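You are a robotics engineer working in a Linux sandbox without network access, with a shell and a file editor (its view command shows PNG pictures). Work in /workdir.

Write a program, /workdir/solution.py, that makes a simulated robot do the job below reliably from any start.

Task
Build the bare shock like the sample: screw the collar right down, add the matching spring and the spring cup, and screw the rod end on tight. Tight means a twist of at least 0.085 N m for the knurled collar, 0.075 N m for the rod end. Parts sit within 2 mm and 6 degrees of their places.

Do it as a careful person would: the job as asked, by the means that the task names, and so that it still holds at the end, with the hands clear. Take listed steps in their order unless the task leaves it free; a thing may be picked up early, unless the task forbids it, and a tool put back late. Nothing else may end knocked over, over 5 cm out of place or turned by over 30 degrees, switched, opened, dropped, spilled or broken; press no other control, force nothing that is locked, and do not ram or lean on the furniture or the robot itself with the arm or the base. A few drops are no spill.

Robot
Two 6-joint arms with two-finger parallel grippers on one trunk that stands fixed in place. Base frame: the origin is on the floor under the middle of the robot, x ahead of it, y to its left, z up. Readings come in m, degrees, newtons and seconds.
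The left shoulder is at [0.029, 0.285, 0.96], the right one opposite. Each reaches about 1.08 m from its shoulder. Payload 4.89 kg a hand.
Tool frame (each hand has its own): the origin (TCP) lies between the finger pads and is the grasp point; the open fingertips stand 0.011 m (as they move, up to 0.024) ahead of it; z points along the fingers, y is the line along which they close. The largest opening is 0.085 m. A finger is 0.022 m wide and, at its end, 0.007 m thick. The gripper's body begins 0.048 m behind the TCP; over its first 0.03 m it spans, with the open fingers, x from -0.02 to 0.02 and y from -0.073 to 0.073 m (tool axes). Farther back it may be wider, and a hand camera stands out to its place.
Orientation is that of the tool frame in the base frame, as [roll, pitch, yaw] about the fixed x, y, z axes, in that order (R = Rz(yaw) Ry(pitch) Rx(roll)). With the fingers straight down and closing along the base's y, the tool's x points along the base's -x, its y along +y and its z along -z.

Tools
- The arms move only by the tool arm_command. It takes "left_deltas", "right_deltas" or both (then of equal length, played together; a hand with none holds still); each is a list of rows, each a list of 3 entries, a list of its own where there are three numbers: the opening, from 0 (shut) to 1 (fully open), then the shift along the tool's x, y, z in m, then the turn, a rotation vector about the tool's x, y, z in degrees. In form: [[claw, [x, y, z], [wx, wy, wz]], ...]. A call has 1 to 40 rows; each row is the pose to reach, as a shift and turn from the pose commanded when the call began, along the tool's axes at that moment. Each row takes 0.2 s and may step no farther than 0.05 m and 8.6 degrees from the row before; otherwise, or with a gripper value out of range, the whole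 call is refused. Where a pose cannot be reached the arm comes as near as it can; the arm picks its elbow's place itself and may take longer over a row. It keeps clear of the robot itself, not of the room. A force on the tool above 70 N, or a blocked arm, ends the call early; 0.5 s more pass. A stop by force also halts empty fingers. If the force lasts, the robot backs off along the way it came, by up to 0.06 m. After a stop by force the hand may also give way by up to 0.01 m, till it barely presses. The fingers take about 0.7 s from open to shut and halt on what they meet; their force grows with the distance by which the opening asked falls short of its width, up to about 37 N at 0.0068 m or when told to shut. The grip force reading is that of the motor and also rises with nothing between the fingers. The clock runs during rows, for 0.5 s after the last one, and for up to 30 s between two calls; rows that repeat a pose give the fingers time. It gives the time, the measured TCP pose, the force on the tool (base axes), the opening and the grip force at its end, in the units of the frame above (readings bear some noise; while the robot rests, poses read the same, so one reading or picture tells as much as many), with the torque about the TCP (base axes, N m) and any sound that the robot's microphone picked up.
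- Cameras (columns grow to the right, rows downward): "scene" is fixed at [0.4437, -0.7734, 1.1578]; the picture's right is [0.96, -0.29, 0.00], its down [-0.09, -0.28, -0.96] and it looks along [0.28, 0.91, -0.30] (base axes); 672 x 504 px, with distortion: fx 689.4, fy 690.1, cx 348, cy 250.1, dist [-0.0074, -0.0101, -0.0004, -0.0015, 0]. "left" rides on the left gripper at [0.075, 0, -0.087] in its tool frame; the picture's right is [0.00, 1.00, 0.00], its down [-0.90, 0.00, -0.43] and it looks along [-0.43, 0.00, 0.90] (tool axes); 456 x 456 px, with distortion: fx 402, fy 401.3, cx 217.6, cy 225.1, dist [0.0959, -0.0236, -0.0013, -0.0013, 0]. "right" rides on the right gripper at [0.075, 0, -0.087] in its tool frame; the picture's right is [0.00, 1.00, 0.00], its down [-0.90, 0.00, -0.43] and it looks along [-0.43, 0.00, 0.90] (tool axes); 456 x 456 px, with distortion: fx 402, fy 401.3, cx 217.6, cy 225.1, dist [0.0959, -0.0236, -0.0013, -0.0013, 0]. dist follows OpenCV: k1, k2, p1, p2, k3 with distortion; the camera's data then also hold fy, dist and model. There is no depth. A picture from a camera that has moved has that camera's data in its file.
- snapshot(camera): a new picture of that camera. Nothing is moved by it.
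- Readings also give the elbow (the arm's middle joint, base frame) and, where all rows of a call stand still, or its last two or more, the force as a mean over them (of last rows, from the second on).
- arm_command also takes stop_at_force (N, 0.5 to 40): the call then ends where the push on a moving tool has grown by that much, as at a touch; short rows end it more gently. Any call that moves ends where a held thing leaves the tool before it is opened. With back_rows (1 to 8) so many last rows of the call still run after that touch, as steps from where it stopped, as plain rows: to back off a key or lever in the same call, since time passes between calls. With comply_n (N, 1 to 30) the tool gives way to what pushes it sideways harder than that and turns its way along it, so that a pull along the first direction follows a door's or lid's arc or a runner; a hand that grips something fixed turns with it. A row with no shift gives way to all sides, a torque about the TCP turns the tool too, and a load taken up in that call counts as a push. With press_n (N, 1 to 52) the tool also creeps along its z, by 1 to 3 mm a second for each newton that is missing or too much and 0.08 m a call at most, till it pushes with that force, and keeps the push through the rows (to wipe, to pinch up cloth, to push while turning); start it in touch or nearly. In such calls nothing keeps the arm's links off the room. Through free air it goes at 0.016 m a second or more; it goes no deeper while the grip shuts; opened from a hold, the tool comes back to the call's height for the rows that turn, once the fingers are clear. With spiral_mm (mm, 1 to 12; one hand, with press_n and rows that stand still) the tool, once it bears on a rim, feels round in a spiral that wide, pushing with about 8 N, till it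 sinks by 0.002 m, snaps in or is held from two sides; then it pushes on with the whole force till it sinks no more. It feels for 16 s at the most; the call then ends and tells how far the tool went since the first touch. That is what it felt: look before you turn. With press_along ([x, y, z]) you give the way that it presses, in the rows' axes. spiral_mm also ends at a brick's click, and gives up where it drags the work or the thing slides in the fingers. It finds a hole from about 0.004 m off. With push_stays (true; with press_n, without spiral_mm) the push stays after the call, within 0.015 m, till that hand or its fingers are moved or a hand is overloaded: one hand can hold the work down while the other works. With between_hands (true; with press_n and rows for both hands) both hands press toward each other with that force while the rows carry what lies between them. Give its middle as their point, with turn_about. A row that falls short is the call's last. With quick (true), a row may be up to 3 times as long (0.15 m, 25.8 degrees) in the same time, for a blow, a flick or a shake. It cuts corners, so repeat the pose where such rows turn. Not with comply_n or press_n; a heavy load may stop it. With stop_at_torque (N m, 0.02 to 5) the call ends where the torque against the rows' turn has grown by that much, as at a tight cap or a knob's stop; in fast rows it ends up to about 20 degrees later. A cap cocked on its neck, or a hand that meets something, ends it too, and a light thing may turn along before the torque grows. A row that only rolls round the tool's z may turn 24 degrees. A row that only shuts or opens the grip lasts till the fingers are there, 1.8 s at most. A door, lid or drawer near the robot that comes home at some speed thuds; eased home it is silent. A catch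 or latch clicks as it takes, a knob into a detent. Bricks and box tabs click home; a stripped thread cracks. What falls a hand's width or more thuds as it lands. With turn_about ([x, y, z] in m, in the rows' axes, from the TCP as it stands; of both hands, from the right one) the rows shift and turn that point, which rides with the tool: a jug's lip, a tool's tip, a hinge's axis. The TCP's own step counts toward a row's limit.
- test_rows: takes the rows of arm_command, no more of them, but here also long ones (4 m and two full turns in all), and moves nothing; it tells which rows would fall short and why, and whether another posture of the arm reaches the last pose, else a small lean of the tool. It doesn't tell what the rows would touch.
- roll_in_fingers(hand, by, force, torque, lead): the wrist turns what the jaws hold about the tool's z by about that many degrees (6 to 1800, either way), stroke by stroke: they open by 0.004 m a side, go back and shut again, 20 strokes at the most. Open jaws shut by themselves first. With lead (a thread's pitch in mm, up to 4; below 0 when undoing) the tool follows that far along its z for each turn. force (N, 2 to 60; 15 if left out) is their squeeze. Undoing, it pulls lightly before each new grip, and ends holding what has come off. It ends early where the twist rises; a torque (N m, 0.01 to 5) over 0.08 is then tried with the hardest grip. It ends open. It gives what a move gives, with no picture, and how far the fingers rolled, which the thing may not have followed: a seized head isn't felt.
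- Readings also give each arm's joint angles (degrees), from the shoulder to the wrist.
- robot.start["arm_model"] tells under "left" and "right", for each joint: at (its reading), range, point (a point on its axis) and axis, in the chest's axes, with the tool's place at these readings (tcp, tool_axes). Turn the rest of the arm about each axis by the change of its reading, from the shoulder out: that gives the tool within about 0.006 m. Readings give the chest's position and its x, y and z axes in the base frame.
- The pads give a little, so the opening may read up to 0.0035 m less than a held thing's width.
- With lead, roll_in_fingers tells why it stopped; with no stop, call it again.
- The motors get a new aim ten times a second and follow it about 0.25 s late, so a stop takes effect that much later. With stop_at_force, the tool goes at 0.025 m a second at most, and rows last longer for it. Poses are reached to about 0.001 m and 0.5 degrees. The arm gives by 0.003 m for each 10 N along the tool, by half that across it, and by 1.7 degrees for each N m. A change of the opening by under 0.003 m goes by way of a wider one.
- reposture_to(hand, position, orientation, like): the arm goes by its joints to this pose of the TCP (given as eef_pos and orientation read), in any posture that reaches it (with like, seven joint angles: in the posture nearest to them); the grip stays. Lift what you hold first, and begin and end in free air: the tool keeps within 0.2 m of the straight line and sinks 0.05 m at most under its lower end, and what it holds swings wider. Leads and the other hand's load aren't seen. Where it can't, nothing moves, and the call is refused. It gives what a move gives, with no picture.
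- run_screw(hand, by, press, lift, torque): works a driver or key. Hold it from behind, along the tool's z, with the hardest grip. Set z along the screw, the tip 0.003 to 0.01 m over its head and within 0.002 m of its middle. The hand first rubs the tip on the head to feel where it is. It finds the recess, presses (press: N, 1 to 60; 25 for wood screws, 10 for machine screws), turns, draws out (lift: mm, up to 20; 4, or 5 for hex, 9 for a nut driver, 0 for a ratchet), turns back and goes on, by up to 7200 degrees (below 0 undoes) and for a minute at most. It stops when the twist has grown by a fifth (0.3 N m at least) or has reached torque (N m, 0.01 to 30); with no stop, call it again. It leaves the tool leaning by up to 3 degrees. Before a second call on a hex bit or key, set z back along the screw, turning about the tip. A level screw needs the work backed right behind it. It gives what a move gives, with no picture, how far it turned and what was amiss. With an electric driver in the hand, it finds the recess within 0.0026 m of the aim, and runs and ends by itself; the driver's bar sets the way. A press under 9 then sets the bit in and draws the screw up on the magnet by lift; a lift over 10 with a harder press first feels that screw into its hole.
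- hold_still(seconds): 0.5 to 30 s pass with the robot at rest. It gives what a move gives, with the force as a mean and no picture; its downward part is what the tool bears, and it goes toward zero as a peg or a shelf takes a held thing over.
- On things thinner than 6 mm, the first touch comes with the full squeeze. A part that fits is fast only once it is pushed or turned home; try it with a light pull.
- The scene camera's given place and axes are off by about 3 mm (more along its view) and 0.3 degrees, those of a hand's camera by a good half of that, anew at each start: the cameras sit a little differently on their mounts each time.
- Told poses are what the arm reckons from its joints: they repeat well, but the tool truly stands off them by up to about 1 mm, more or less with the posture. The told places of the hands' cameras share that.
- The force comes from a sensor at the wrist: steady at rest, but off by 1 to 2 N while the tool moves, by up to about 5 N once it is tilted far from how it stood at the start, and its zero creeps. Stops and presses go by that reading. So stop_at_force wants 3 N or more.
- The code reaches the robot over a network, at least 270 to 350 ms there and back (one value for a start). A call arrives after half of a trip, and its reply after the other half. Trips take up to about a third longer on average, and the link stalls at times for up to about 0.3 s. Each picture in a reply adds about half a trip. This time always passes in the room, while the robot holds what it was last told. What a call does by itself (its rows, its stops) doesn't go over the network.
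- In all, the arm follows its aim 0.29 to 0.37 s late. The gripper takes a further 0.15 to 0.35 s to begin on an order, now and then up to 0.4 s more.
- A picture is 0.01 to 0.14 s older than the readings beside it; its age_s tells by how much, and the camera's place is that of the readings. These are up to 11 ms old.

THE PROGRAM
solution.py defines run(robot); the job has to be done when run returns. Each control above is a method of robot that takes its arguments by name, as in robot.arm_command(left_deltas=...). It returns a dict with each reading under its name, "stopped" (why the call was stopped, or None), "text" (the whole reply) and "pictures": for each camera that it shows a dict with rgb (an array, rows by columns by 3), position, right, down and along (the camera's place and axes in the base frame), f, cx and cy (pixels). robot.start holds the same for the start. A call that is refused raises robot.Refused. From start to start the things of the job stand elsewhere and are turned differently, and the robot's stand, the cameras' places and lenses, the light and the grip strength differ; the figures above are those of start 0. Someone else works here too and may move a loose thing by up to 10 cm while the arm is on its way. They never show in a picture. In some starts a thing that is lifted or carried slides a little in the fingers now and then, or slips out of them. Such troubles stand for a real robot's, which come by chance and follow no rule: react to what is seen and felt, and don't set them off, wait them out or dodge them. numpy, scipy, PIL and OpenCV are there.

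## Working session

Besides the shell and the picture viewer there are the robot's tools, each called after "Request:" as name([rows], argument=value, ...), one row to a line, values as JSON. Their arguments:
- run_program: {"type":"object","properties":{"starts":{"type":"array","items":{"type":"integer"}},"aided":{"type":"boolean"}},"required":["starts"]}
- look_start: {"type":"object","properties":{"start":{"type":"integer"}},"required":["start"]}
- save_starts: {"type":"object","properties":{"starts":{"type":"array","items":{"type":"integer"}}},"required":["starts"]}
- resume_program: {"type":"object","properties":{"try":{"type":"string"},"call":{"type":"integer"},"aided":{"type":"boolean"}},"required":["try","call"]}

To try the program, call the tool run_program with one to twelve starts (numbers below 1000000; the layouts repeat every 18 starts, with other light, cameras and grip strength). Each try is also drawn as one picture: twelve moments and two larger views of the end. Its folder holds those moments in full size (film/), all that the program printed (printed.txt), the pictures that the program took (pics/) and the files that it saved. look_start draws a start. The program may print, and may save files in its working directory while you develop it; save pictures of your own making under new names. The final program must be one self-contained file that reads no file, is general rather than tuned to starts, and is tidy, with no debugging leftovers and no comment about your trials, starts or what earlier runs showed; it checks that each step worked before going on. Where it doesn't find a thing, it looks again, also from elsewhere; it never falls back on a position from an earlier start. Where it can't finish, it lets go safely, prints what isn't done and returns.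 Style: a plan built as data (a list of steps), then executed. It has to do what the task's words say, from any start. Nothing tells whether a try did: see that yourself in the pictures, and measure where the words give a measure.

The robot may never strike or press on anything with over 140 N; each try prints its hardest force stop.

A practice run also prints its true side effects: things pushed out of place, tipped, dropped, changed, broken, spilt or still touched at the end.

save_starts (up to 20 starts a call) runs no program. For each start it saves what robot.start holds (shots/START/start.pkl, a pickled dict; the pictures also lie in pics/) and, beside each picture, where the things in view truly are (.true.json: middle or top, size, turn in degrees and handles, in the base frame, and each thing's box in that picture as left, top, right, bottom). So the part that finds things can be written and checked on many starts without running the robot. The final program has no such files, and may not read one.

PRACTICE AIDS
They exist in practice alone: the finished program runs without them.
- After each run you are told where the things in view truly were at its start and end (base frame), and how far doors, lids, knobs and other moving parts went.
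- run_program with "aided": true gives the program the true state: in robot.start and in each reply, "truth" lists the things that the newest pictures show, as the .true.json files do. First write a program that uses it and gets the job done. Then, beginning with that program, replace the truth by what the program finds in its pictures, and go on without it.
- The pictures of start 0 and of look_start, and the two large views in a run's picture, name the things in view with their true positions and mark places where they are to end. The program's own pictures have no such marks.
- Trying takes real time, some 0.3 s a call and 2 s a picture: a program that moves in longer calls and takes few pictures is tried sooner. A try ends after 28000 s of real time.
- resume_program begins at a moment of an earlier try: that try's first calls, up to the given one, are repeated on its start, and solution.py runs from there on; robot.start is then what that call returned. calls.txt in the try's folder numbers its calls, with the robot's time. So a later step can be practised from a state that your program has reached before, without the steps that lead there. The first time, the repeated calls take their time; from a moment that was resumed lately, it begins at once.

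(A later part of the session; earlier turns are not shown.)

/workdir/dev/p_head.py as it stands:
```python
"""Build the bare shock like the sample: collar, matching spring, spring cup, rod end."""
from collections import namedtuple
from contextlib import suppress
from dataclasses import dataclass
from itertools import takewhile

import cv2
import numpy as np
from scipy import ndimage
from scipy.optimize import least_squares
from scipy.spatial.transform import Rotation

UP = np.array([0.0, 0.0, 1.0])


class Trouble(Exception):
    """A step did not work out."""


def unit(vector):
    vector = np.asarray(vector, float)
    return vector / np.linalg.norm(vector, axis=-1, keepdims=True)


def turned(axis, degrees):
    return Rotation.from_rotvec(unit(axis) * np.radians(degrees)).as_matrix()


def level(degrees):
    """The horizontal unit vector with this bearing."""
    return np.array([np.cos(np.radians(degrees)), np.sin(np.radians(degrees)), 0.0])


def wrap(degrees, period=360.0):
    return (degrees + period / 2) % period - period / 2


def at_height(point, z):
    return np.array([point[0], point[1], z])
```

```bash
cd /workdir && cat dev/p_task.py dev/p_bench.py dev/p_debug.py
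```

```text
# ---------------------------------------------------------------- the work

CARRY = 0.125           # the fingertips' height over the table on the way: above both shocks
NEAR = 0.055            # their height for a close look at a loose part
LOOKOUTS = [(0.77, 0.12, 0), (0.77, -0.07, 0), (0.70, 0.27, 0), (0.70, -0.20, 0), (0.66, 0.03, 0),
            (0.82, 0.17, -50), (0.82, -0.12, 60), (0.74, 0.05, -75), (0.74, -0.03, 75)]      # x, y, heading

Hold = namedtuple("Hold", "part foot")      # foot: from the fingertips, with the heading taken as zero


class Builder:
    """Does the steps of the plan with whichever hand suits each of them."""

    def __init__(self, robot):
        self.robot, self.bench = robot, Bench()
        self.hands = [Hand(robot, "left"), Hand(robot, "right")]
        self.hand = self.hold = None
        self.tables = {}

    # ---- getting about

    def height(self, above):
        return self.bench.table + above

    def rise(self):
        hand = self.hand
        if hand.pose.tips[2] < self.height(CARRY) - 0.003:
            hand.move(hand.pose.at(self.height(CARRY)), step=0.02)

    def park(self):
        if self.hand:
            self.rise()
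            hand, back = self.hand, self.hand.pose.tips - [0.12, 0, 0]
            self.hand = None
            hand.move(Pose(at_height(back, max(back[2], self.height(0.2))), hand.outward(back), 10.0), hand.rest,
                      step=0.04)

    def travel(self, hand, *poses, opening=None):
        """Bring a hand to poses over the work, with the other hand out of its way."""
        goal = poses[0]
        if hand is self.hand:
            self.rise()
            way = []
            if not all(hand.slack(pose) > 0 for pose in hand.path([goal])):
                way = [pose._replace(heading=hand.outward(pose.tips)) for pose in (hand.pose, goal)]
        else:
            self.park()
            self.hand = hand
            self.bench.table = self.tables.get(hand, self.bench.table)
            front = at_height(goal.tips - [0.12, 0, 0], max(goal.tips[2], self.height(0.2)))
            way = [Pose(front, hand.outward(front), 10.0), goal._replace(heading=hand.outward(goal.tips))]
        hand.move(*way, *poses, opening=opening)

    def hand_for(self, tips):
        """The hand that has to lean least at a point, with some favour for the one at work."""
        poses = {hand: hand.least_lean(tips) for hand in self.hands}
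        return min(self.hands, key=lambda hand: poses[hand].lean - 9 * (hand is self.hand) if poses[hand] else 99)

    # ---- looking

    def calibrate_cameras(self):
        for hand in self.hands:
            pictures = [self.robot.start["pictures"][hand.side]] if hand.width > FULL_OPENING - 0.001 else []
            hand.move(hand.rest, opening=FULL_OPENING, step=0.04)
            mount, share = calibrate(hand.mount, pictures + [hand.snapshot()])
            if share < 0.6:
                raise Trouble(f"the {hand.side} camera does not show its fingers clearly")
            hand.mount = mount

    def search(self, found, first=()):
        """Look down from one place after another until found() says so."""
        for x, y, heading in [*first, *LOOKOUTS]:
            if found():
                return
            tips = np.array([x, y, self.height(0.22)])
            hand = max(self.hands, key=lambda hand: hand.slack(Pose(tips, heading, 0)) + 0.04 * (hand is self.hand))
            pose = hand.least_lean(tips, heading)
            if pose:
                self.travel(hand, pose, opening=FULL_OPENING)
                view = hand.look()
                self.bench.note_stands(view)
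                self.bench.note_parts(view)
        if not found():
            raise Trouble("not everything that is needed can be seen")

    def survey(self):
        bench = self.bench
        self.search(lambda: bench.stand and bench.sample and all(part in bench.loose for part in PARTS))

    def refit_stand(self, view):
        bench, first = self.bench, self.hand not in self.tables
        guess = bench.stand._replace(place=at_height(bench.stand.place, bench.table))
        fits = (fit_stand(view, guess._replace(yaw=guess.yaw + turn), solids_of(bench.fitted), 0.003 if first else 0.0001)
                for turn in (0, -6, -12, 6, -18, -24, -30, -36))
        stand = next((stand for stand, share in fits if share > 0.62), None)
        if stand:
            bench.stand = stand
            bench.table = self.tables.setdefault(self.hand, stand.place[2])
        return stand is not None

    def look_at_stand(self, hand, lean=None, opening=None):
        """Hover over the shock and measure where it is; returns the picture."""
        for _ in range(3):
            tips = at_height(self.bench.stand.place, self.height(CARRY))
            pose = hand.least_lean(tips) if lean is None else Pose(tips, hand.outward(tips), lean)
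            if pose is None or hand.slack(pose) < 0:
                raise Trouble(f"the shock is out of the {hand.side} hand's reach")
            self.travel(hand, pose, opening=opening)
            view = hand.look()
            if self.hold:
                view.clear &= ~ndimage.binary_dilation(view.filled(self.held_foot() + self.hold.part.hull), iterations=3)
            if self.refit_stand(view):
                if np.hypot(*(self.bench.stand.place - tips)[:2]) < 0.008:
                    return view
            elif self.hold:
                raise Trouble("the stand is not where it was")
            else:
                old = self.bench.stand
                self.search(lambda: self.bench.stand is not old, [(old.place[0] - 0.08, old.place[1], 0)])
        raise Trouble("the stand cannot be measured")

    def look_at_part(self, part):
        """Find a loose part and see it from close by, with the hand ready to take it; returns the grasp."""
        bench = self.bench
        for _ in range(6):
            self.search(lambda: part in bench.loose)
            hand, grasp = self.choose_grasp(part)
            if hand not in self.tables:
                bench.note_parts(self.look_at_stand(hand, opening=0.06))
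                continue
            self.travel(hand, grasp.at(self.height(CARRY)), grasp.at(self.height(NEAR)), opening=part.width + 0.011)
            before = bench.loose[part]
            if part in bench.note_parts(hand.look()):
                now = bench.loose[part]
                turn = wrap(now.yaw - before.yaw, 180) if part is ROD_END else 0
                if now.rest == before.rest and np.linalg.norm(now.place - before.place) < 0.004 and abs(turn) < 12:
                    return grasp._replace(tips=now.place + UP * part.hold, heading=grasp.heading + turn)
            else:
                bench.loose.pop(part, None)
                x, y = before.place[:2]
                self.search(lambda: part in bench.loose, [(x - 0.02, y, hand.outward(before.place))])
        raise Trouble(f"the {part.name} does not stay where it is seen")

    # ---- taking parts

    def choose_grasp(self, part):
        """The hand and the pose that keep clear of other things and can go on to the shock at the same lean."""
        bench, sighting = self.bench, self.bench.loose[part]
        tips, over = sighting.place + UP * part.hold, at_height(bench.stand.place, self.height(CARRY))
        obstacles = bench.obstacles(tips, part)
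        options = []
        for hand in self.hands:
            at_shock, outward = hand.least_lean(over), hand.outward(tips)
            if at_shock is None:
                continue
            swings = [(swing, 0) for swing in range(-150, 151, 15)]
            if part is ROD_END:
                flats = wrap(sighting.yaw - outward, 180)
                swings = [(flats + turn + skew, abs(skew) / 8 + 4 * (turn % 180 > 0))
                          for turn in range(-180, 181, 90) for skew in (-12, 0, 12)]
            for swing, penalty in swings:
                above = hand.least_lean(at_height(tips, over[2]), outward + swing)
                if above:
                    pose = Pose(tips, above.heading, max(above.lean, at_shock.lean))
                    if hand.reaches(pose.at(over[2])):
                        room = min(clearance(pose, part.width + 0.011, obstacles), 0.01)
                        options.append((1500 * room - 0.3 * pose.lean - 0.015 * abs(swing) - penalty
                                        + 1.5 * (hand is self.hand), hand, pose))
        if not options:
            raise Trouble(f"the {part.name} is out of reach")
        return max(options, key=lambda option: option[0])[1:]

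    def held_foot(self):
        return self.hand.tips + turned(UP, self.hand.pose.heading) @ self.hold.foot

    def check_grip(self, part):
        if not -0.002 < self.hand.width - part.width < 0.0045:
            self.hold = None
            raise Trouble(f"the {part.name} is not between the fingers")

    def take(self, part):
        grasp = self.look_at_part(part)
        hand, sighting = self.hand, self.bench.loose[part]
        if sighting.rest != "upright":
            raise Trouble(f"the {part.name} is {sighting.rest}")
        hand.move(grasp.at(self.height(NEAR - 0.01)))
        if hand.feel(grasp, 6) and hand.tips[2] > grasp.tips[2] + 0.002:
            raise Trouble(f"the fingers met something above the {part.name}")
        hand.grip(part.width - part.squeeze)
        del self.bench.loose[part]
        self.check_grip(part)
        foot = turned(UP, -hand.pose.heading) @ (sighting.place - hand.tips)
        self.hold = Hold(part, foot * [1, 0, 1])
        hand.look()
        hand.move(hand.pose.at(self.height(NEAR)), step=0.015)
        hand.look()
        self.check_grip(part)

    # ---- putting parts on

    def put_on(self, part):
        self.take(part)
        hand = self.hand
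        self.look_at_stand(hand, hand.pose.lean)
        self.check_grip(part)
        axis = self.bench.stand.place

        def with_foot_at(z):
            return hand.pose._replace(tips=at_height(axis, self.height(z)) - (self.held_foot() - hand.tips))

        for _ in range(3):
            hand.move(with_foot_at(part.entry + 0.012), with_foot_at(part.entry + 0.006), step=0.012)
            if np.hypot(*(self.held_foot() - axis)[:2]) < 0.0004:
                break
        hand.look()
        hand.feel(with_foot_at(part.seat - 0.004), 8, step=0.002)
        self.check_grip(part)
        if self.held_foot()[2] > self.height(part.seat + 0.0015):
            hand.play([(hand.opening, hand.pose)] * 4, press_n=5, spiral_mm=3,
                      press_along=(hand.axes.T @ -UP).tolist())
            hand.feel(with_foot_at(part.seat - 0.004), 8, step=0.002)
            self.check_grip(part)
        if self.held_foot()[2] > self.height(part.seat + 0.0015):
            raise Trouble(f"the {part.name} does not go on")
        hand.grip(part.width + 0.009)
        self.hold = None
        self.bench.fitted.append(part)
        self.look_at_stand(hand, opening=0.04)

    # ---- screwing

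    def swing_range(self, hand, tips, opening):
        """The lean, and the first and last heading, of the longest clockwise stroke round the shock's axis."""
        obstacles = self.bench.obstacles(tips, self.bench.stand)
        obstacles, outward = obstacles[obstacles[:, 2] > self.height(0.03)], hand.outward(tips)

        def limit(lean, way):
            heading = outward
            while True:
                pose = Pose(tips, heading + 5 * way, lean)
                if not hand.reaches(pose) or clearance(pose, opening, obstacles) < 0.006:
                    return heading
                heading = pose.heading

        for lean in (0, 8, 12, 16, 20, 24, 28):
            if hand.reaches(Pose(tips, outward, lean)) and limit(lean, 1) - limit(lean, -1) >= 90:
                return lean, limit(lean, 1), limit(lean, -1)
        return None

    def twist(self, readings):
        """The mean of some readings of the twist."""
        values = [self.hand.twist]
        while len(values) < readings:
            self.hand.reading = self.robot.hold_still(seconds=0.5)
            values.append(self.hand.twist)
        return float(np.mean(values))

    def screw(self, part):
        bench, thread, gap = self.bench, part.thread, part.width + 0.01
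        tips = at_height(bench.stand.place, self.height(thread.hold))
        ranges = {hand: self.swing_range(hand, tips, gap) for hand in self.hands}
        hand = min(self.hands, key=lambda hand: ranges[hand][0] - (hand is self.hand) if ranges[hand] else 99)
        if ranges[hand] is None:
            raise Trouble("neither hand can turn round the shock")
        lean, first, last = ranges[hand]
        flats = self.hand.pose.heading
        if hand is not self.hand or hand.pose.tips[2] < self.height(CARRY) - 0.003:
            self.look_at_stand(hand, opening=gap)
        tips = at_height(bench.stand.place, self.height(thread.hold))
        above = hand.pose._replace(tips=tips + UP * 0.022)
        hand.move(above, opening=gap)
        if hand.feel(above._replace(tips=tips, lean=lean), 6):
            raise Trouble(f"the fingers met something above the {part.name}")
        last = first - (first - last) // 90 * 90
        turn, snug, twists = 0.0, None, []
        while turn < 360 * (thread.turns + 4):
            start = Pose(tips, first - (first - flats) % 90, lean)
            if start.heading < last + 30:
                start = start._replace(heading=first)
            hand.move(start)
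            hand.grip(part.width - part.squeeze)
            self.check_grip(part)
            while hand.pose.heading > last + 1:
                heading = hand.pose.heading
                if snug is not None:
                    angle = thread.nudge
                elif lean and turn > 360 * (thread.turns - 1):
                    angle = thread.step
                else:
                    angle = 360
                angle = min(angle, heading - last)
                goal = Pose(tips - UP * thread.pitch * (start.heading - heading + angle) / 360, heading - angle, lean)
                hand.pose = hand.pose._replace(tips=goal.tips + UP * thread.pitch * angle / 360, lean=lean)
                guard = {"stop_at_torque": 0.06} if snug is None and not lean else {}
                hand.play([(hand.opening, pose) for pose in hand.path([goal])], **guard)
                turn += heading - hand.pose.heading
                if snug is not None:
                    twists.append(self.twist(1))
                    if len(twists) >= 3 and np.mean(twists[-4:]) > thread.tight + 0.03:
                        hand.grip(gap)
                        self.look_at_stand(hand, opening=0.04)
                        return
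                    if len(twists) > 10 and np.mean(twists[-10:]) < 0.03:
                        snug = None
                elif self.twist(1) > 0.04 and self.twist(3) > 0.045:
                    snug, twists = turn, []
            flats = hand.pose.heading
            hand.grip(gap)
        raise Trouble(f"the {part.name} turns without getting tight")

    # ---- ending

    def let_go(self):
        """Set down whatever is held and raise the hand."""
        hand = self.hand
        if hand is None:
            return
        hand.take_measured()
        if self.hold and abs(hand.width - self.hold.part.width) < 0.002:
            self.rise()
            spot = self.bench.stand.place - [0.09, 0, 0]
            pose = Pose(spot - self.hold.foot * UP, hand.outward(spot), hand.pose.lean)
            self.travel(hand, pose.at(self.height(CARRY)), pose.shifted(UP * 0.03))
            hand.feel(pose.shifted(-UP * 0.004), 5)
        self.hold = None
        hand.grip(min(hand.width + 0.009, 0.04))
        self.rise()


Step = namedtuple("Step", "what action arguments")

PLAN = [
    Step("set up the cameras", Builder.calibrate_cameras, ()),
    Step("find the stand, the sample and the parts", Builder.survey, ()),
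    Step("put the collar on", Builder.put_on, (COLLAR,)),
    Step("screw the collar right down", Builder.screw, (COLLAR,)),
    Step("put the matching spring on", Builder.put_on, (SPRING,)),
    Step("put the spring cup on", Builder.put_on, (CUP,)),
    Step("put the rod end on", Builder.put_on, (ROD_END,)),
    Step("screw the rod end tight", Builder.screw, (ROD_END,)),
]
TRIES = 4


def carry_out(builder, step):
    for _ in range(TRIES):
        try:
            step.action(builder, *step.arguments)
            return True
        except (Trouble, builder.robot.Refused) as trouble:
            print(f"{step.what}: {trouble}")
            with suppress(Trouble, builder.robot.Refused):
                builder.let_go()
    return False


def run(robot):
    builder = Builder(robot)
    done = len(list(takewhile(lambda step: carry_out(builder, step), PLAN)))
    with suppress(Trouble, robot.Refused):
        builder.park()
    print("Not done: " + "; ".join(step.what for step in PLAN[done:]) if done < len(PLAN) else "The shock is built.")

# ---------------------------------------------------------------- what is known of the bench

USUAL_TABLE = 0.74      # where the search for the table's height begins
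CELL = 0.004


def block(xs, ys, zs, step):
    """Points that fill a box, given its limits along x, y and z."""
    lines = [np.linspace(low, high, int(np.ceil(abs(high - low) / step)) + 1) for low, high in (xs, ys, zs)]
    return np.stack(np.meshgrid(*lines), axis=-1).reshape(-1, 3)


def gripper_points(opening):
    """Points on the gripper and its camera, in the tool's axes from the fingertips."""
    half = opening / 2
    side = np.vstack([block((-PAD, PAD), (half, half + 0.0075), (0, -0.008), 0.008),
                      block((-PAD, PAD), (half + 0.007, half + 0.014), (-0.01, -0.03), 0.011),
                      block((-0.018, 0.018), (half, half + 0.03), (-0.04, -0.04), 0.012),
                      block((-0.02, 0.02), (half + 0.02, 0.066), (-0.055, -0.075), 0.02)])
    return np.vstack([side, side * [1, -1, 1], rings((0.04, -0.1), (0.045, -0.15), (0.05, -0.2))[::3],
                      block((0.05, 0.1), (-0.025, 0.025), (-0.1, -0.125), 0.025)])


class Bench:
    """The table's height, both stands, the loose parts, and a map of where the table is bare."""

    def __init__(self):
        self.table = USUAL_TABLE
        self.stand = self.sample = self.stand_at_first = None
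        self.loose, self.fitted = {}, []
        self.cells = np.stack(np.meshgrid(np.arange(0.4, 1.2, CELL), np.arange(-0.5, 0.5, CELL), [0.0]), axis=-1)[:, :, 0]
        self.covered, self.bare = np.zeros((2, *self.cells.shape[:2]), bool)

    def stands(self):
        return [stand for stand in (self.stand, self.sample) if stand is not None]

    def floor(self, place):
        """The height of what a thing at this place rests on."""
        over = any(PLATE.depth(at_height((place - stand.place) @ turned(UP, stand.yaw), 0.01)) > 0 for stand in self.stands())
        return self.table + PLATE.top * over

    def on_stand(self, stand, points):
        return at_height(stand.place, self.table) + points @ turned(UP, stand.yaw).T

    def shock_hull(self, stand):
        done = stand is self.sample or ROD_END in self.fitted
        return self.on_stand(stand, rings((0.021, PLATE.top), (0.021, 0.027), (0.014, 0.084), (0.008, 0.09 + 0.018 * done)))

    def note_stands(self, view):
        for stand, tint in find_stands(view, self.table, 0.005 if self.stand is None else 0.0001):
            if tint is not None and self.sample is None:
                self.sample, SPRING.tint = stand, tint
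            elif tint is None and self.stand is None or self.sample and np.linalg.norm(stand.place - self.sample.place) > 0.06:
                self.stand, self.table = stand, stand.place[2]
                self.stand_at_first = self.stand_at_first or stand

    def note_parts(self, view):
        """Take in where a picture shows loose parts and bare table; returns the parts that it shows."""
        for stand in self.stands():
            view.clear &= ~view.filled(self.shock_hull(stand))
        shown = []
        for part in PARTS:
            if part in self.fitted or part is SPRING and part.tint is None:
                continue
            sightings = find_cup(view, self.table) if part is CUP else find_by_outline(view, part, self.floor)
            best = min(sightings, key=lambda sighting: sighting.misfit, default=None)
            known = self.loose.get(part)
            if known and view.shows(part.hull_at(known)).all():
                del self.loose[part]
            if best and best.misfit < 1 and (part not in self.loose or best.misfit < known.misfit + 0.25):
                self.loose[part] = best
                shown.append(part)
        for part, sighting in self.loose.items():
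            view.clear &= ~ndimage.binary_dilation(view.filled(part.hull_at(sighting)), iterations=4)
        for stand in self.stands():
            view.clear &= ~view.filled(self.on_stand(stand, block((-0.034, 0.034), (-0.047, 0.047), (0, 0.02), 1)))
        cells = self.cells + UP * self.table
        tones = view.sample(view.tone * (np.linalg.norm(view.tint, axis=2) < 0.17), view.project(cells))
        seen = view.shows(cells) & (np.linalg.norm(cells - view.eye, axis=2) < 0.4)
        self.covered |= seen & (tones < 0.4)
        self.bare |= seen & (tones > 0.65)
        return shown

    def obstacles(self, near, apart_from=None):
        """The top points of what stands near a place. Thin things of unknown kind count as low, bulky ones as tall."""
        covered = self.covered & ~self.bare
        for part, sighting in self.loose.items():
            covered &= np.linalg.norm((self.cells - sighting.place)[..., :2], axis=2) > 0.004 + part.width / 2
        bulky = ndimage.binary_opening(covered, np.ones((10, 10)))
        rim = covered & ~ndimage.binary_erosion(bulky)
        points = [(self.cells + UP * (self.table + np.where(bulky, 0.09, 0.033))[..., None])[rim]]
        points += [part.hull_at(sighting) for part, sighting in self.loose.items() if part is not apart_from]
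        for stand in self.stands():
            points.append(self.on_stand(stand, block((-0.032, 0.032), (-0.045, 0.045), (PLATE.top,) * 2, CELL)))
            if stand is not apart_from:
                points.append(self.shock_hull(stand))
        points = np.vstack(points)
        return points[np.linalg.norm((points - near)[:, :2], axis=1) < 0.25]


def clearance(pose, opening, obstacles):
    """How near the hand comes to the obstacles on its way straight down to a pose."""
    points = pose.tips + gripper_points(opening) @ pose.axes.T
    points = points[points[:, 2] < obstacles[:, 2].max(initial=0) + 0.02]
    gaps = (points[:, None] - obstacles).astype(np.float32)
    gaps[..., 2] = np.maximum(gaps[..., 2], 0)
    return float(np.sqrt(np.sum(gaps ** 2, axis=2).min(initial=0.02 ** 2)))



# ================= development only
import pickle as _pk, sys as _sys, traceback as _tb
_run = run
def run(robot):
    LOG = []; F = open('trace.txt', 'w'); T = {}; B = [None]
    def who():
        f = _sys._getframe(2); o = []
        while f and f.f_code.co_name != 'carry_out':
            if f.f_code.co_name not in ('play', 'snapshot', '<lambda>', 'wrapped'): o.append(f.f_code.co_name)
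            f = f.f_back
        return '<'.join(o[:3])
    def wrapm(name):
        fn = getattr(robot, name)
        def wrapped(**k):
            r = fn(**k); n[0] += 1
            for t in r.get('truth', []): T[t['name']] = t
            b = B[0]
            if name == 'snapshot':
                h = next(h for h in b.hands if h.side == k['camera'])
                LOG.append(dict(r['pictures'][h.side], hand=(h.read('eef_pos'), h.axes, h.width), mount=h.mount, tag=who(), side=h.side, n=n[0], table=b.bench.table, stand=b.bench.stand and tuple(b.bench.stand),
                                sample=b.bench.sample and tuple(b.bench.sample), fitted=[p.name for p in b.bench.fitted], hold=b.hold and (b.hold.part.name, b.hold.foot), pose=tuple(h.pose), truth={t['name']: t for t in r.get('truth', [])}))
                F.write('%d PIC#%d %s %s\n' % (n[0], len(LOG) - 1, who(), ' '.join('%s=%s/%s/%s' % (a[:8], t['centre'], t['yaw'], t['tilt']) for a, t in LOG[-1]['truth'].items() if a in ('knurled collar', 'blue coil spring', 'spring cup', 'rod end', 'shock stand'))))
            elif 'time' in r:
                s = 'left' if 'left_deltas' in k else 'right' if 'right_deltas' in k else b.hand.side
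                A = Rotation.from_euler('xyz', r[s + '_orientation'], degrees=True).as_matrix(); tp = np.array(r[s + '_eef_pos']) + TIP * A[:, 2]
                F.write('%d t%.0f %s %s tips %.4f %.4f %.4f hd %.1f ln %.1f w %.4f F %s tw %.3f %s %s\n' % (n[0], r['time'], s[0], who(), *tp, np.degrees(np.arctan2(-A[0, 1], A[1, 1])), np.degrees(np.arctan2(-A[2, 0], -A[2, 2])), r[s + '_grip_width'], np.round(r[s + '_ft_force'], 1).tolist(),
                        float(np.array(r[s + '_ft_torque']) @ A[:, 2] / A[2, 2]), {a: v for a, v in k.items() if 'deltas' not in a and a != 'press_along'} or '', (r['stopped'] or '') + (' SOUND ' + str(r['sound']) if r.get('sound') else '')))
            F.flush(); return r
        setattr(robot, name, wrapped)
    n = [0]
    for m in ('arm_command', 'snapshot', 'hold_still'): wrapm(m)
    init = Builder.__init__
    def new(self, r): init(self, r); B[0] = self
    Builder.__init__ = new
    import builtins; pr = builtins.print
    globals()['print'] = lambda *a: (pr('[%d]' % n[0], *a), F.write('## ' + ' '.join(map(str, a)) + '\n'))
    globals()['note'] = lambda *a: F.write('# ' + ' '.join(map(str, a)) + '\n')
    try: _run(robot)
    except Exception: pr(_tb.format_exc()[-700:])
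    _pk.dump(LOG, open('log.pkl', 'wb')); F.close()
```

```bash
cd /workdir && cat dev/p_view.py dev/p_fit.py dev/p_shapes.py dev/p_find.py
```

```text
# ---------------------------------------------------------------- pictures

class View:
    """A hand camera's picture, balanced so that the table is white, with the camera's place."""

    def __init__(self, picture, mount, tcp=np.zeros(3), tool=np.eye(3), width=None):
        self.tcp, self.tool = tcp, tool
        self.eye, self.axes = tcp + tool @ mount[0], mount[1] @ tool.T
        self.focal = np.array([picture["f"], picture.get("fy", picture["f"])])
        self.middle = np.array([picture["cx"], picture["cy"]])
        self.distortion = np.array(picture.get("dist", np.zeros(5)), float)
        rgb = np.asarray(picture["rgb"], np.float32)
        grey = rgb.mean(axis=2)
        low, high = np.percentile(grey, [70, 92])
        self.colour = cv2.GaussianBlur(rgb / np.median(rgb[(grey >= low) & (grey <= high)], axis=0), (0, 0), 0.6)
        self.tone = self.colour.mean(axis=2)
        self.tint = (self.colour - self.tone[..., None]) / (self.tone[..., None] + 0.1)
        self.clear = np.zeros(grey.shape, bool)
        self.clear[1:-1, 1:-1] = True
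        if width is not None:
            self.hide_fingers(width)

    def project(self, points):
        local = (points - self.eye) @ self.axes.T
        flat = np.clip(local[..., :2] / np.maximum(local[..., 2:], 1e-3), -1.2, 1.2)
        k1, k2, p1, p2, k3 = self.distortion
        r = np.sum(flat ** 2, axis=-1, keepdims=True)
        skew = np.array([p2, p1])
        bent = flat * (1 + r * (k1 + r * (k2 + r * k3)) + 2 * flat @ skew[:, None]) + r * skew
        return bent * self.focal + self.middle

    def on_plane(self, pixel, z):
        flat = (np.asarray(pixel, float) - self.middle) / self.focal
        straight = cv2.undistortPoints(flat.reshape(1, 1, 2), np.eye(3), self.distortion).ravel()
        ray = np.append(straight, 1.0) @ self.axes
        return self.eye + ray * (z - self.eye[2]) / ray[2]

    def scale(self, point):
        """Pixels to the metre at a point."""
        return self.focal[0] / ((point - self.eye) @ self.axes[2])

    def filled(self, points):
        """The mask of the convex body round these points."""
        mask = np.zeros(self.tone.shape, np.uint8)
        cv2.fillConvexPoly(mask, cv2.convexHull(np.round(self.project(points)).astype(np.int32)), 1)
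        return mask > 0

    def hide_fingers(self, width):
        half, tip = width / 2, np.interp(width, [0.035, 0.06, FULL_OPENING], [TIP, 0.019, 0.011])
        finger = [(0.012, half - 0.001, tip), (0.012, half + 0.010, tip),
                  (0.015, half - 0.001, tip - 0.07), (0.016, half + 0.024, tip - 0.035)]
        link = [(0.016, half + 0.01, tip - 0.036), (0.02, 0.075, -0.022), (0.02, 0.075, -0.05), (0.02, half, -0.05)]
        for corners in (finger, link):
            for side in (-1, 1):
                body = np.array([(x * face, y * side, z) for x, y, z in corners for face in (-1, 1)])
                self.clear &= ~self.filled(self.tcp + body @ self.tool.T)

    @staticmethod
    def sample(image, pixels):
        grid = pixels.reshape(len(pixels), -1, 2).astype(np.float32)
        values = cv2.remap(image.astype(np.float32), grid[..., 0], grid[..., 1], cv2.INTER_LINEAR)
        return values.reshape(pixels.shape[:-1] + image.shape[2:])

    def shows(self, points):
        return self.sample(self.clear, self.project(points)) > 0.99

    def coloured(self, tint):
        """The mask of what has this tint; without a tint, of what is black."""
        if tint is None:
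            ground = cv2.morphologyEx(self.tone, cv2.MORPH_CLOSE, np.ones((61, 61), np.uint8))
            return self.tone < 0.5 * cv2.GaussianBlur(ground, (0, 0), 4)
        along = self.tint @ unit(tint)
        return (along > 0.3) & (along > 0.85 * np.linalg.norm(self.tint, axis=2))

    def plan(self, z, cell):
        """The picture laid flat on a level plane: the cells' places, their tones, and which of them are seen."""
        height, width = self.tone.shape
        corners = np.array([self.on_plane((u, v), z) for u in (0, width) for v in (0, 0.8 * height)])
        low, high = np.maximum(corners.min(axis=0), self.eye - 0.3), np.minimum(corners.max(axis=0), self.eye + 0.3)
        x, y = np.meshgrid(np.arange(low[0], high[0], cell), np.arange(low[1], high[1], cell))
        places = np.stack([x, y, np.full(x.shape, z)], axis=-1)
        return places, self.sample(self.tone, self.project(places)), self.shows(places)


# ---------------------------------------------------------------- fitting shapes to pictures

class Drum(namedtuple("Drum", "radius bottom top")):
    """An upright cylinder on the z axis."""

    def edges(self, eye):
        count = int(np.clip(self.radius * 4000, 16, 48))
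        angles = np.arange(count) * 2 * np.pi / count
        out = np.stack([np.cos(angles), np.sin(angles), 0 * angles], axis=1)
        points = [out * self.radius + UP * z for z in (self.bottom, self.top)]
        ways = [np.cross(UP, out)] * 2
        heights = np.arange(self.bottom + 0.001, self.top - 0.0005, 0.001)[:, None]
        if np.hypot(*eye[:2]) > 2 * self.radius:
            for sign in (-1, 1):
                graze = np.arctan2(eye[1], eye[0]) + sign * np.arccos(self.radius / np.hypot(*eye[:2]))
                points.append(level(np.degrees(graze)) * self.radius + UP * heights)
                ways.append(UP + 0 * heights)
        return np.vstack(points), np.vstack(ways)

    def depth(self, points):
        """How deep points lie inside; below zero, how far outside."""
        z = points[..., 2]
        return np.minimum(self.radius - np.hypot(points[..., 0], points[..., 1]),
                          np.minimum(z - self.bottom, self.top - z))


class Slab(namedtuple("Slab", "front back half_width bottom top")):
    """A box that lies across the x axis."""

    def edges(self, eye):
        corners = np.array([[self.front, -self.half_width, self.top], [self.front, self.half_width, self.top],
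                            [self.back, self.half_width, self.top], [self.back, -self.half_width, self.top]])
        points, ways = [], []
        for start, end in zip(corners, np.roll(corners, 1, axis=0)):
            shares = np.linspace(0.08, 0.92, int(np.linalg.norm(end - start) / 0.002))[:, None]
            points.append(start + (end - start) * shares)
            ways.append(unit(end - start) + 0 * shares)
        return np.vstack(points), np.vstack(ways)

    def depth(self, points):
        x, y, z = np.moveaxis(points, -1, 0)
        return np.min([x - self.front, self.back - x, self.half_width - np.abs(y), z - self.bottom, self.top - z], axis=0)


class Wire(namedtuple("Wire", "lines")):
    """Straight edges that hide nothing."""

    def edges(self, eye):
        points = [np.linspace(start, end, 10) for start, end in self.lines]
        return np.vstack(points), np.vstack([unit(row[-1] - row[0]) + 0 * row for row in points])

    def depth(self, points):
        return np.full(points.shape[:-1], -1.0)


def seen_edges(view, solids, place, axes):
    """Points on the solids' edges that the camera sees, in the solids' frame, and the edges' normals in the picture."""
    eye = (view.eye - place) @ axes
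    points, ways = (np.vstack(parts) for parts in zip(*(solid.edges(eye) for solid in solids)))
    sight = points[:, None] + unit(eye - points)[:, None] * np.geomspace(0.0008, 0.11, 40)[:, None]
    seen = np.all([solid.depth(sight).max(axis=1) < 0.0001 for solid in solids], axis=0)
    seen &= view.shows(place + points @ axes.T)
    points, ways = points[seen], ways[seen]
    along = view.project(place + (points + 0.0002 * ways) @ axes.T) - view.project(place + points @ axes.T)
    return points, unit(along[:, ::-1] * [1, -1] + 1e-12)


def nearest_edges(view, pixels, normals, reach):
    """For each pixel the clearest edge along its normal, and a weight for it."""
    offsets = np.arange(-reach - 1, reach + 1.01, 0.5)
    line = pixels[:, None] + normals[:, None] * offsets[:, None]
    beside = normals[:, None, ::-1] * [1, -1]
    tones = np.mean([view.sample(view.tone, line + beside * shift) for shift in (-1, 0, 1)], axis=0)
    slope = np.abs(tones[:, 2:] - tones[:, :-2])
    peaks = (slope[:, 1:-1] >= slope[:, :-2]) & (slope[:, 1:-1] > slope[:, 2:])
    merit = peaks * np.sqrt(slope[:, 1:-1]) * np.exp(-0.5 * (offsets[2:-2] / reach) ** 2)
    best, rows = merit.argmax(axis=1), np.arange(len(pixels))
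    before, peak, after = (slope[rows, best + k] for k in range(3))
    offset = offsets[best + 2] + 0.25 * (after - before) / np.maximum(2 * peak - before - after, 1e-6)
    found = peaks[rows, best]
    return pixels + normals * (offset * found)[:, None], found * np.clip(peak / 0.02 - 0.3, 0, 1)


def best_shift(views, solids, place, axes, shifts):
    """Of many shifts of the solids, the one that lays their edges on the clearest edges of the pictures."""
    merit = np.zeros(len(shifts))
    for view in views:
        points, normals = seen_edges(view, solids, place, axes)
        slopes = np.dstack(np.gradient(view.tone)[::-1])
        for point, normal in zip(place + points @ axes.T, normals):
            merit += np.sqrt(np.abs(view.sample(slopes, view.project(point + shifts)) @ normal))
    return shifts[merit.argmax()]


def lattice(reaches, steps):
    """All shifts within these reaches along x, y and z."""
    lines = [np.arange(-reach, reach + step / 2, step) for reach, step in zip(reaches, steps)]
    return np.stack(np.meshgrid(*lines), axis=-1).reshape(-1, 3)


def fit_edges(views, solids, frame, start, spread, reaches=(5, 3, 2, 1.5)):
    """Fit solids to pictures. frame(values) gives their place and axes; spread is each value's uncertainty.

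    Returns the values and the share of the edges that the pictures bear out."""
    values, start, spread = np.array(start, float), np.array(start, float), np.array(spread, float)

    def misses(values, matches):
        place, axes = frame(values)
        return np.concatenate([np.sum((view.project(place + points @ axes.T) - targets) * normals, axis=1)
                               for view, (points, normals, targets, _) in zip(views, matches)])

    for reach in reaches:
        place, axes = frame(values)
        matches = []
        for view in views:
            points, normals = seen_edges(view, solids, place, axes)
            if len(points) < 12:
                return values, 0.0
            matches.append((points, normals, *nearest_edges(view, view.project(place + points @ axes.T), normals, reach)))
        clarity = np.concatenate([match[3] for match in matches])
        for _ in range(4):
            miss = misses(values, matches)
            slopes = np.stack([misses(values + 0.01 * step, matches) - miss for step in np.diag(spread)], axis=1) / 0.01
            weighted = slopes.T * clarity / (1 + (miss / (0.3 * reach)) ** 2)
            values -= spread * np.linalg.solve(weighted @ slopes + np.eye(len(values)),
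                                               weighted @ miss + (values - start) / spread)
    return values, float(np.mean(clarity * (np.abs(misses(values, matches)) < 0.9)))


def level_matches(view, z, cell, shapes):
    """Where flat shapes, each given as edge points and directions, match the picture on a level plane.

    Returns (score, place, number of the shape), the best first."""
    places, tones, seen = view.plan(z, cell)
    slope = cv2.Sobel(tones, cv2.CV_32F, 1, 0) + 1j * cv2.Sobel(tones, cv2.CV_32F, 0, 1)
    field = slope ** 2 / (np.abs(slope) ** 2 + 0.12 ** 2) * ndimage.binary_erosion(seen)
    scores = []
    for points, ways in shapes:
        cells = np.round(points[:, :2] / cell).astype(int)
        reach = np.abs(cells).max()
        stencil = np.zeros((2 * reach + 1, 2 * reach + 1), complex)
        np.add.at(stencil, (cells[:, 1] + reach, cells[:, 0] + reach), -(ways[:, 0] + 1j * ways[:, 1]) ** 2 / len(cells))
        scores.append(sum(cv2.filter2D(side(field), -1, side(stencil), borderType=cv2.BORDER_CONSTANT)
                          for side in (np.real, np.imag)))
    best, which = np.max(scores, axis=0), np.argmax(scores, axis=0)
    peaks = (best == ndimage.maximum_filter(best, 21)) & (best > 0.2)
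    return sorted(zip(best[peaks], places[peaks], which[peaks]), key=lambda match: -match[0])


COMPASS = np.array([level(bearing)[:2] for bearing in range(0, 360, 10)])


def extents(pixels):
    """How far an outline reaches in each direction."""
    return np.max(pixels @ COMPASS.T, axis=0)


def fit_outline(view, outline, hull, z, yaws):
    """Lay a convex body, resting at height z, into an outline; returns its place, its yaw and the misfit in m."""
    target, middle = extents(outline), hull.mean(axis=0)
    place = at_height(view.on_plane(outline.mean(axis=0), z + middle[2]), z)

    def misses(values):
        points = at_height(values, z) + hull @ turned(UP, values[2]).T
        return np.append(extents(view.project(points)) + values[3] - target, 2.0 * (values[3] + 0.7))

    def shape_miss(yaw):
        miss = misses([*place[:2], yaw, -0.7])[:-1]
        return np.linalg.norm(miss - COMPASS @ (COMPASS.T @ miss) * 2 / len(COMPASS))

    fits = [least_squares(misses, [*place[:2], yaw, -0.7], x_scale=[0.001, 0.001, 10, 1], loss="soft_l1", max_nfev=15)
            for yaw in sorted(yaws, key=shape_miss)[:3]]
    best = min(fits, key=lambda fit: fit.cost)
    return at_height(best.x, z), best.x[2], float(np.sqrt(np.mean(best.fun ** 2)) / view.scale(place))


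# ---------------------------------------------------------------- the things of the job

def open_pads():
    """The edges of both finger pads that a hand's camera sees when the gripper is wide open, in the tool frame."""
    lines = np.array([[(11, 6.6, -6), (11, 6.6, -34)], [(11, 1.5, -6), (11, 1.5, -34)],
                      [(-11, 0, -7), (-11, 0, -35)], [(-6, 0, 0), (6, 0, 0)], [(11, 1.5, -3.5), (11, 5.5, -3.5)],
                      [(11, 2, -37.4), (11, 5.5, -37.4)]]) / 1000 + [0, 0.0427, 0.011]
    return Wire(np.vstack([lines, lines * [1, -1, 1]]))


def calibrate(mount, pictures):
    """Correct a camera's mount by where its pictures show the wide open fingers; also returns how well they fit."""
    views, (eye, axes) = [View(picture, mount) for picture in pictures], mount

    def frame(values):
        turn = Rotation.from_rotvec(values[3:]).as_matrix()
        return eye + values[:3] - turn @ eye, turn

    shift = best_shift(views, [open_pads()], np.zeros(3), np.eye(3), lattice([0.005, 0.005, 0.01], [0.0004, 0.0003, 0.0008]))
    values, share = fit_edges(views, [open_pads()], frame, [*shift, 0, 0, 0], [0.003] * 6, (2, 1.5, 1.5))
    place, turn = frame(values)
    return ((eye - place) @ turn, axes @ turn), share


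PLATE = Slab(-0.0313, 0.0313, 0.0446, 0.0, 0.0178)
LABEL = Slab(-0.0292, -0.0151, 0.0351, 0.0, 0.018)
SHOCK = [Slab(-0.0115, 0.0115, 0.0159, 0.0178, 0.0265), Drum(0.0115, 0.0273, 0.0346), Drum(0.0074, 0.0346, 0.0644),
         Drum(0.005, 0.0685, 0.0688), Drum(0.002, 0.0688, 0.0885)]
SHAFT_TIP = 0.09

Stand = namedtuple("Stand", "place yaw")


def fit_stand(view, guess, fitted=(), height_spread=0.0001):
    """The stand near a guess, with the solids fitted so far, and how well the picture bears it out."""
    def frame(values):
        axes = Rotation.from_rotvec([*values[4:], 0]).as_matrix() @ turned(UP, values[3])
        return values[:3] + (UP - axes[:, 2]) * SHAFT_TIP, axes

    solids = [PLATE, LABEL, *SHOCK, *fitted]
    shift = best_shift([view], solids, guess.place, turned(UP, guess.yaw), lattice([0.004, 0.004, 0], [0.0005] * 3))
    values, share = fit_edges([view], solids, frame, [*(guess.place + shift), guess.yaw, 0, 0],
                              [0.003, 0.003, height_spread, 3, 0.002, 0.002], (4, 3, 2, 1.5))
    return Stand(values[:3], values[3]), share


def find_stands(view, table, height_spread=0.0001):
    """All stands in a picture, each with the tint of its spring, or None if it has none."""
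    points, ways = (np.vstack(parts) for parts in zip(PLATE.edges(UP), LABEL.edges(UP)))
    yaws = np.arange(-180, 180, 4)
    shapes = [(points @ turned(UP, yaw).T, ways @ turned(UP, yaw).T) for yaw in yaws]
    found = []
    for _, place, which in level_matches(view, table + PLATE.top, 0.0015, shapes)[:5]:
        guess = Stand(at_height(place, table), yaws[which])
        facing = np.degrees(np.arctan2(*(view.eye - place)[1::-1]))
        coils = np.array([guess.place + level(facing + side) * 0.009 + UP * z
                          for side in range(-60, 61, 20) for z in np.linspace(0.052, 0.072, 9)])
        if view.shows(coils).mean() < 0.5:
            continue
        tint = np.median(view.sample(view.tint, view.project(coils[view.shows(coils)])), axis=0)
        sprung = np.linalg.norm(tint) > 0.3
        stand, share = fit_stand(view, guess, solids_of(PARTS) if sprung else (), height_spread)
        if share > 0.66 and all(np.linalg.norm(stand.place - other.place) > 0.06 for other, _ in found):
            found.append((stand, tint if sprung else None))
    return found


def rings(*sizes):
    """Points on level circles, each given by its radius and height."""
    return np.array([level(bearing) * radius + UP * z for radius, z in sizes for bearing in range(0, 360, 10)])


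Sighting = namedtuple("Sighting", "place rest yaw misfit")
Thread = namedtuple("Thread", "pitch turns hold step nudge tight")


@dataclass(eq=False)
class Part:
    """A part of the shock. Its own frame has its foot at the origin and its axis along z."""
    name: str
    hull: np.ndarray        # points on its outside
    solids: list            # what gives it edges in a picture
    width: float            # between the fingers
    hold: float             # the fingertips' height over its foot as it is carried
    entry: float            # its foot's height over the table where it meets the shock,
    seat: float             # where a push leaves it,
    home: float             # and where it belongs
    squeeze: float = 0.007
    tint: object = None     # None for black and for bare metal
    thread: Thread = None

    @property
    def height(self):
        return self.hull[:, 2].max()

    def resting(self, rest):
        """Its hull as it rests on a table with its middle over the origin; lying, its top end points along x."""
        axes = {"upright": np.eye(3), "lying": np.roll(np.eye(3), 1, axis=1), "upturned": np.diag([1, -1, -1])}[rest]
        points = (self.hull - UP * self.height / 2) @ axes
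        return points - UP * points[:, 2].min()

    def hull_at(self, sighting):
        return sighting.place + self.resting(sighting.rest) @ turned(UP, sighting.yaw).T

    def solids_at(self, height):
        return [solid._replace(bottom=solid.bottom + height, top=solid.top + height) for solid in self.solids]


COLLAR = Part("collar", rings((0.0125, 0), (0.0125, 0.008)), [Drum(0.0125, 0, 0.008)],
              width=0.025, hold=0.002, entry=0.069, seat=0.041, home=0.036, tint=np.array([2.0, -1.0, -1.0]),
              thread=Thread(pitch=0.00125, turns=4.0, hold=0.038, step=18, nudge=3, tight=0.085))
SPRING = Part("spring", rings((0.01, 0), (0.01, 0.032)), [Drum(0.01, 0, 0.032)],
              width=0.02, hold=0.014, entry=0.069, seat=0.044, home=0.044, squeeze=0.004)
CUP = Part("spring cup", rings((0.008, 0), (0.0115, 0.003), (0.0115, 0.0105)),
           [Drum(0.0111, 0.003, 0.0105), Drum(0.0021, 0.0104, 0.0105)],
           width=0.023, hold=0.004, entry=0.09, seat=0.073, home=0.073)
ROD_END = Part("rod end", np.vstack([rings((0.0055, 0), (0.0055, 0.011)),
                                     rings((0.0065, -0.0035), (0.0065, 0.0035))[:, [0, 2, 1]] + UP * 0.017]),
               [Drum(0.0055, 0, 0.011)], width=0.011, hold=0.006, entry=0.09, seat=0.087, home=0.083,
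               thread=Thread(pitch=0.0007, turns=5.5, hold=0.091, step=45, nudge=6, tight=0.075))
PARTS = [COLLAR, SPRING, CUP, ROD_END]


def solids_of(parts):
    return [solid for part in parts for solid in part.solids_at(part.home)]


def find_by_outline(view, part, floor):
    """Where a picture shows a coloured or black part; floor(place) is the height of what lies under it."""
    mask = cv2.morphologyEx((view.coloured(part.tint) & view.clear).astype(np.uint8), cv2.MORPH_CLOSE, np.ones((3, 3)))
    hidden = ndimage.binary_dilation(~view.clear)
    size = np.linalg.norm(np.ptp(part.hull, axis=0))
    for contour in cv2.findContours(mask, cv2.RETR_LIST, cv2.CHAIN_APPROX_NONE)[0]:
        outline = contour[:, 0]
        if cv2.contourArea(contour, True) > -60 or hidden[outline[:, 1], outline[:, 0]].any():
            continue
        place = view.on_plane(outline.mean(axis=0), floor(view.eye) + part.height / 2)
        if 0.3 * size < np.max(extents(outline) + extents(-outline)) / view.scale(place) < 1.2 * size:
            for rest in ("upright", "lying"):
                yaws = range(0, 360, 10) if part is ROD_END or rest == "lying" else [0]
                foot, yaw, misfit = fit_outline(view, outline, part.resting(rest), floor(place), yaws)
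                if mask[view.filled(part.hull_at(Sighting(foot, rest, yaw, 0)))].mean() > (0.7 if part is ROD_END else 0.4):
                    yield Sighting(foot, rest, yaw, misfit / 0.0006)


def find_cup(view, table):
    """Where a picture shows a round, uncoloured face of the cup's size with a dark hole in it."""
    shape = tuple(np.vstack(parts) for parts in zip(*(solid.edges(UP) for solid in CUP.solids)))
    for _, top, _ in level_matches(view, table + CUP.height, 0.0007, [shape])[:8]:
        hole, face = (view.project(top + rings((radius, 0))) for radius in (0.0007, 0.005))
        if (view.sample(view.tone, hole).mean() > 0.8 * np.percentile(view.sample(view.tone, face), 15)
                or np.linalg.norm(view.sample(view.tint, face), axis=1).mean() > 0.15):
            continue
        values, share = fit_edges([view], CUP.solids, lambda values: (at_height(values, table), np.eye(3)),
                                  top[:2], [0.003, 0.003], (3, 2, 1.5))
        if view.shows(at_height(values, table) + CUP.hull).mean() > 0.9:
            yield Sighting(at_height(values, table), "upright", 0.0, (1 - share) / 0.65)
```

```bash
cd /workdir; cat dev/vt.py; grep -n "PIC\|##" runs/010_start42/trace.txt | cut -c1-330 | awk 'NR>=1' | sed 's/\[//g;s/\]//g' | awk '{o=$1" "$2" "$3; for(i=4;i<=NF;i++) if ($i ~ /^shock/) o=o" "$i" "$(i+1)" "$(i+2)" "$(i+3); print o}' | head -60
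```

```text
import pickle,sys,os,numpy as np,cv2
from PIL import Image
D='/workdir/dev/'
def loadsrc(*names):
    g={}
    exec(compile(''.join(open(D+n).read() for n in names),'cat','exec'),g); return g
def logs(pattern='/workdir/runs/009_start*/log.pkl'):
    import glob
    return {f.split('/')[-2]:pickle.load(open(f,'rb')) for f in sorted(glob.glob(pattern))}
def sheet(ims,cols,out='/tmp/z.png'):
    h=max(i.shape[0] for i in ims);w=max(i.shape[1] for i in ims)
    W=np.zeros((h*((len(ims)+cols-1)//cols),w*cols,3),np.uint8)
    for k,i in enumerate(ims): W[k//cols*h:k//cols*h+i.shape[0],k%cols*w:k%cols*w+i.shape[1]]=i
    Image.fromarray(W).save(out)
def show(v): return (np.clip(v.colour*.8,0,1)**.8*255).astype(np.uint8)
SRC=('p_head.py','p_hand.py','p_view.py','p_fit.py','p_shapes.py','p_find.py','p_bench.py')
NOM=(np.array([.075,0,-.0868]),np.array([[0,1,0],[-np.cos(.445),0,-np.sin(.445)],[-np.sin(.445),0,np.cos(.445)]]))
def startpic(s,side):
    import json; f=f'/workdir/runs/{s}/pics/000_{side}.png'; d=json.load(open(f[:-3]+'json')); d['rgb']=np.array(Image.open(f).convert('RGB')); return d
2:2 PIC#0 calibrate_cameras
4:4 PIC#1 calibrate_cameras
6:6 PIC#2 look<search<survey shock st=0.926, -0.03, 0.785/-90.0/0
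9:9 PIC#3 look<search<survey shock st=0.926, -0.03, 0.785/-90.0/0
11:11 PIC#4 look<look_at_stand<look_at_part shock st=0.926, -0.03, 0.785/-90.0/0
13:13 PIC#5 look<look_at_part<take shock st=0.926, -0.03, 0.785/-90.0/0
17:17 PIC#6 look<take<put_on shock st=0.926, -0.03, 0.785/-90.0/0
19:19 PIC#7 look<take<put_on shock st=0.926, -0.03, 0.785/-90.0/0
22:22 PIC#8 look<look_at_stand<put_on shock st=0.926, -0.03, 0.785/-90.0/0
26:26 PIC#9 look<put_on shock st=0.926, -0.03, 0.785/-90.0/0
31:31 PIC#10 look<look_at_stand<put_on shock st=0.926, -0.031, 0.785/-90.0/0
122:122 PIC#11 look<look_at_stand<screw shock st=0.925, -0.031, 0.785/-92.0/0
125:125 PIC#12 look<look_at_stand<look_at_part shock st=0.925, -0.031, 0.785/-92.0/0
127:127 PIC#13 look<look_at_part<take shock st=0.925, -0.031, 0.785/-92.0/0
131:131 PIC#14 look<take<put_on shock st=0.925, -0.031, 0.785/-92.0/0
133:133 PIC#15 look<take<put_on shock st=0.925, -0.031, 0.785/-92.0/0
136:136 PIC#16 look<look_at_stand<put_on shock st=0.925, -0.031, 0.785/-92.0/0
139:139 PIC#17 look<put_on shock st=0.925, -0.031, 0.785/-92.0/0
144:144 PIC#18 look<look_at_stand<put_on shock st=0.926, -0.031, 0.785/-92.0/0
147:147 PIC#19 look<look_at_part<take shock st=0.926, -0.031, 0.785/-92.0/0
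151:151 PIC#20 look<take<put_on shock st=0.926, -0.031, 0.785/-92.0/0
153:153 PIC#21 look<take<put_on shock st=0.926, -0.031, 0.785/-92.0/0
156:## put the
160:159 PIC#22 look<search<look_at_part shock st=0.926, -0.031, 0.785/-92.0/0
163:162 PIC#23 look<look_at_part<take shock st=0.926, -0.031, 0.785/-92.0/0
167:166 PIC#24 look<take<put_on shock st=0.926, -0.031, 0.785/-92.0/0
169:168 PIC#25 look<take<put_on shock st=0.926, -0.031, 0.785/-92.0/0
172:171 PIC#26 look<look_at_stand<put_on shock st=0.926, -0.031, 0.785/-92.0/0
174:173 PIC#27 look<put_on shock st=0.926, -0.031, 0.785/-92.0/0
179:178 PIC#28 look<look_at_stand<put_on shock st=0.926, -0.031, 0.785/-92.0/0
182:181 PIC#29 look<look_at_part<take shock st=0.926, -0.031, 0.785/-92.0/0
186:185 PIC#30 look<look_at_part<take shock st=0.926, -0.031, 0.785/-92.0/0
189:188 PIC#31 look<look_at_part<take shock st=0.926, -0.031, 0.785/-92.0/0
193:192 PIC#32 look<take<put_on shock st=0.926, -0.031, 0.785/-92.0/0
195:194 PIC#33 look<take<put_on shock st=0.926, -0.031, 0.785/-92.0/0
198:197 PIC#34 look<look_at_stand<put_on shock st=0.926, -0.031, 0.785/-92.0/0
202:201 PIC#35 look<put_on shock st=0.926, -0.031, 0.785/-92.0/0
207:206 PIC#36 look<look_at_stand<put_on shock st=0.925, -0.031, 0.785/-92.0/0
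350:349 PIC#37 look<look_at_stand<screw shock st=0.926, -0.03, 0.785/-122.0/0
352:## The shock
```

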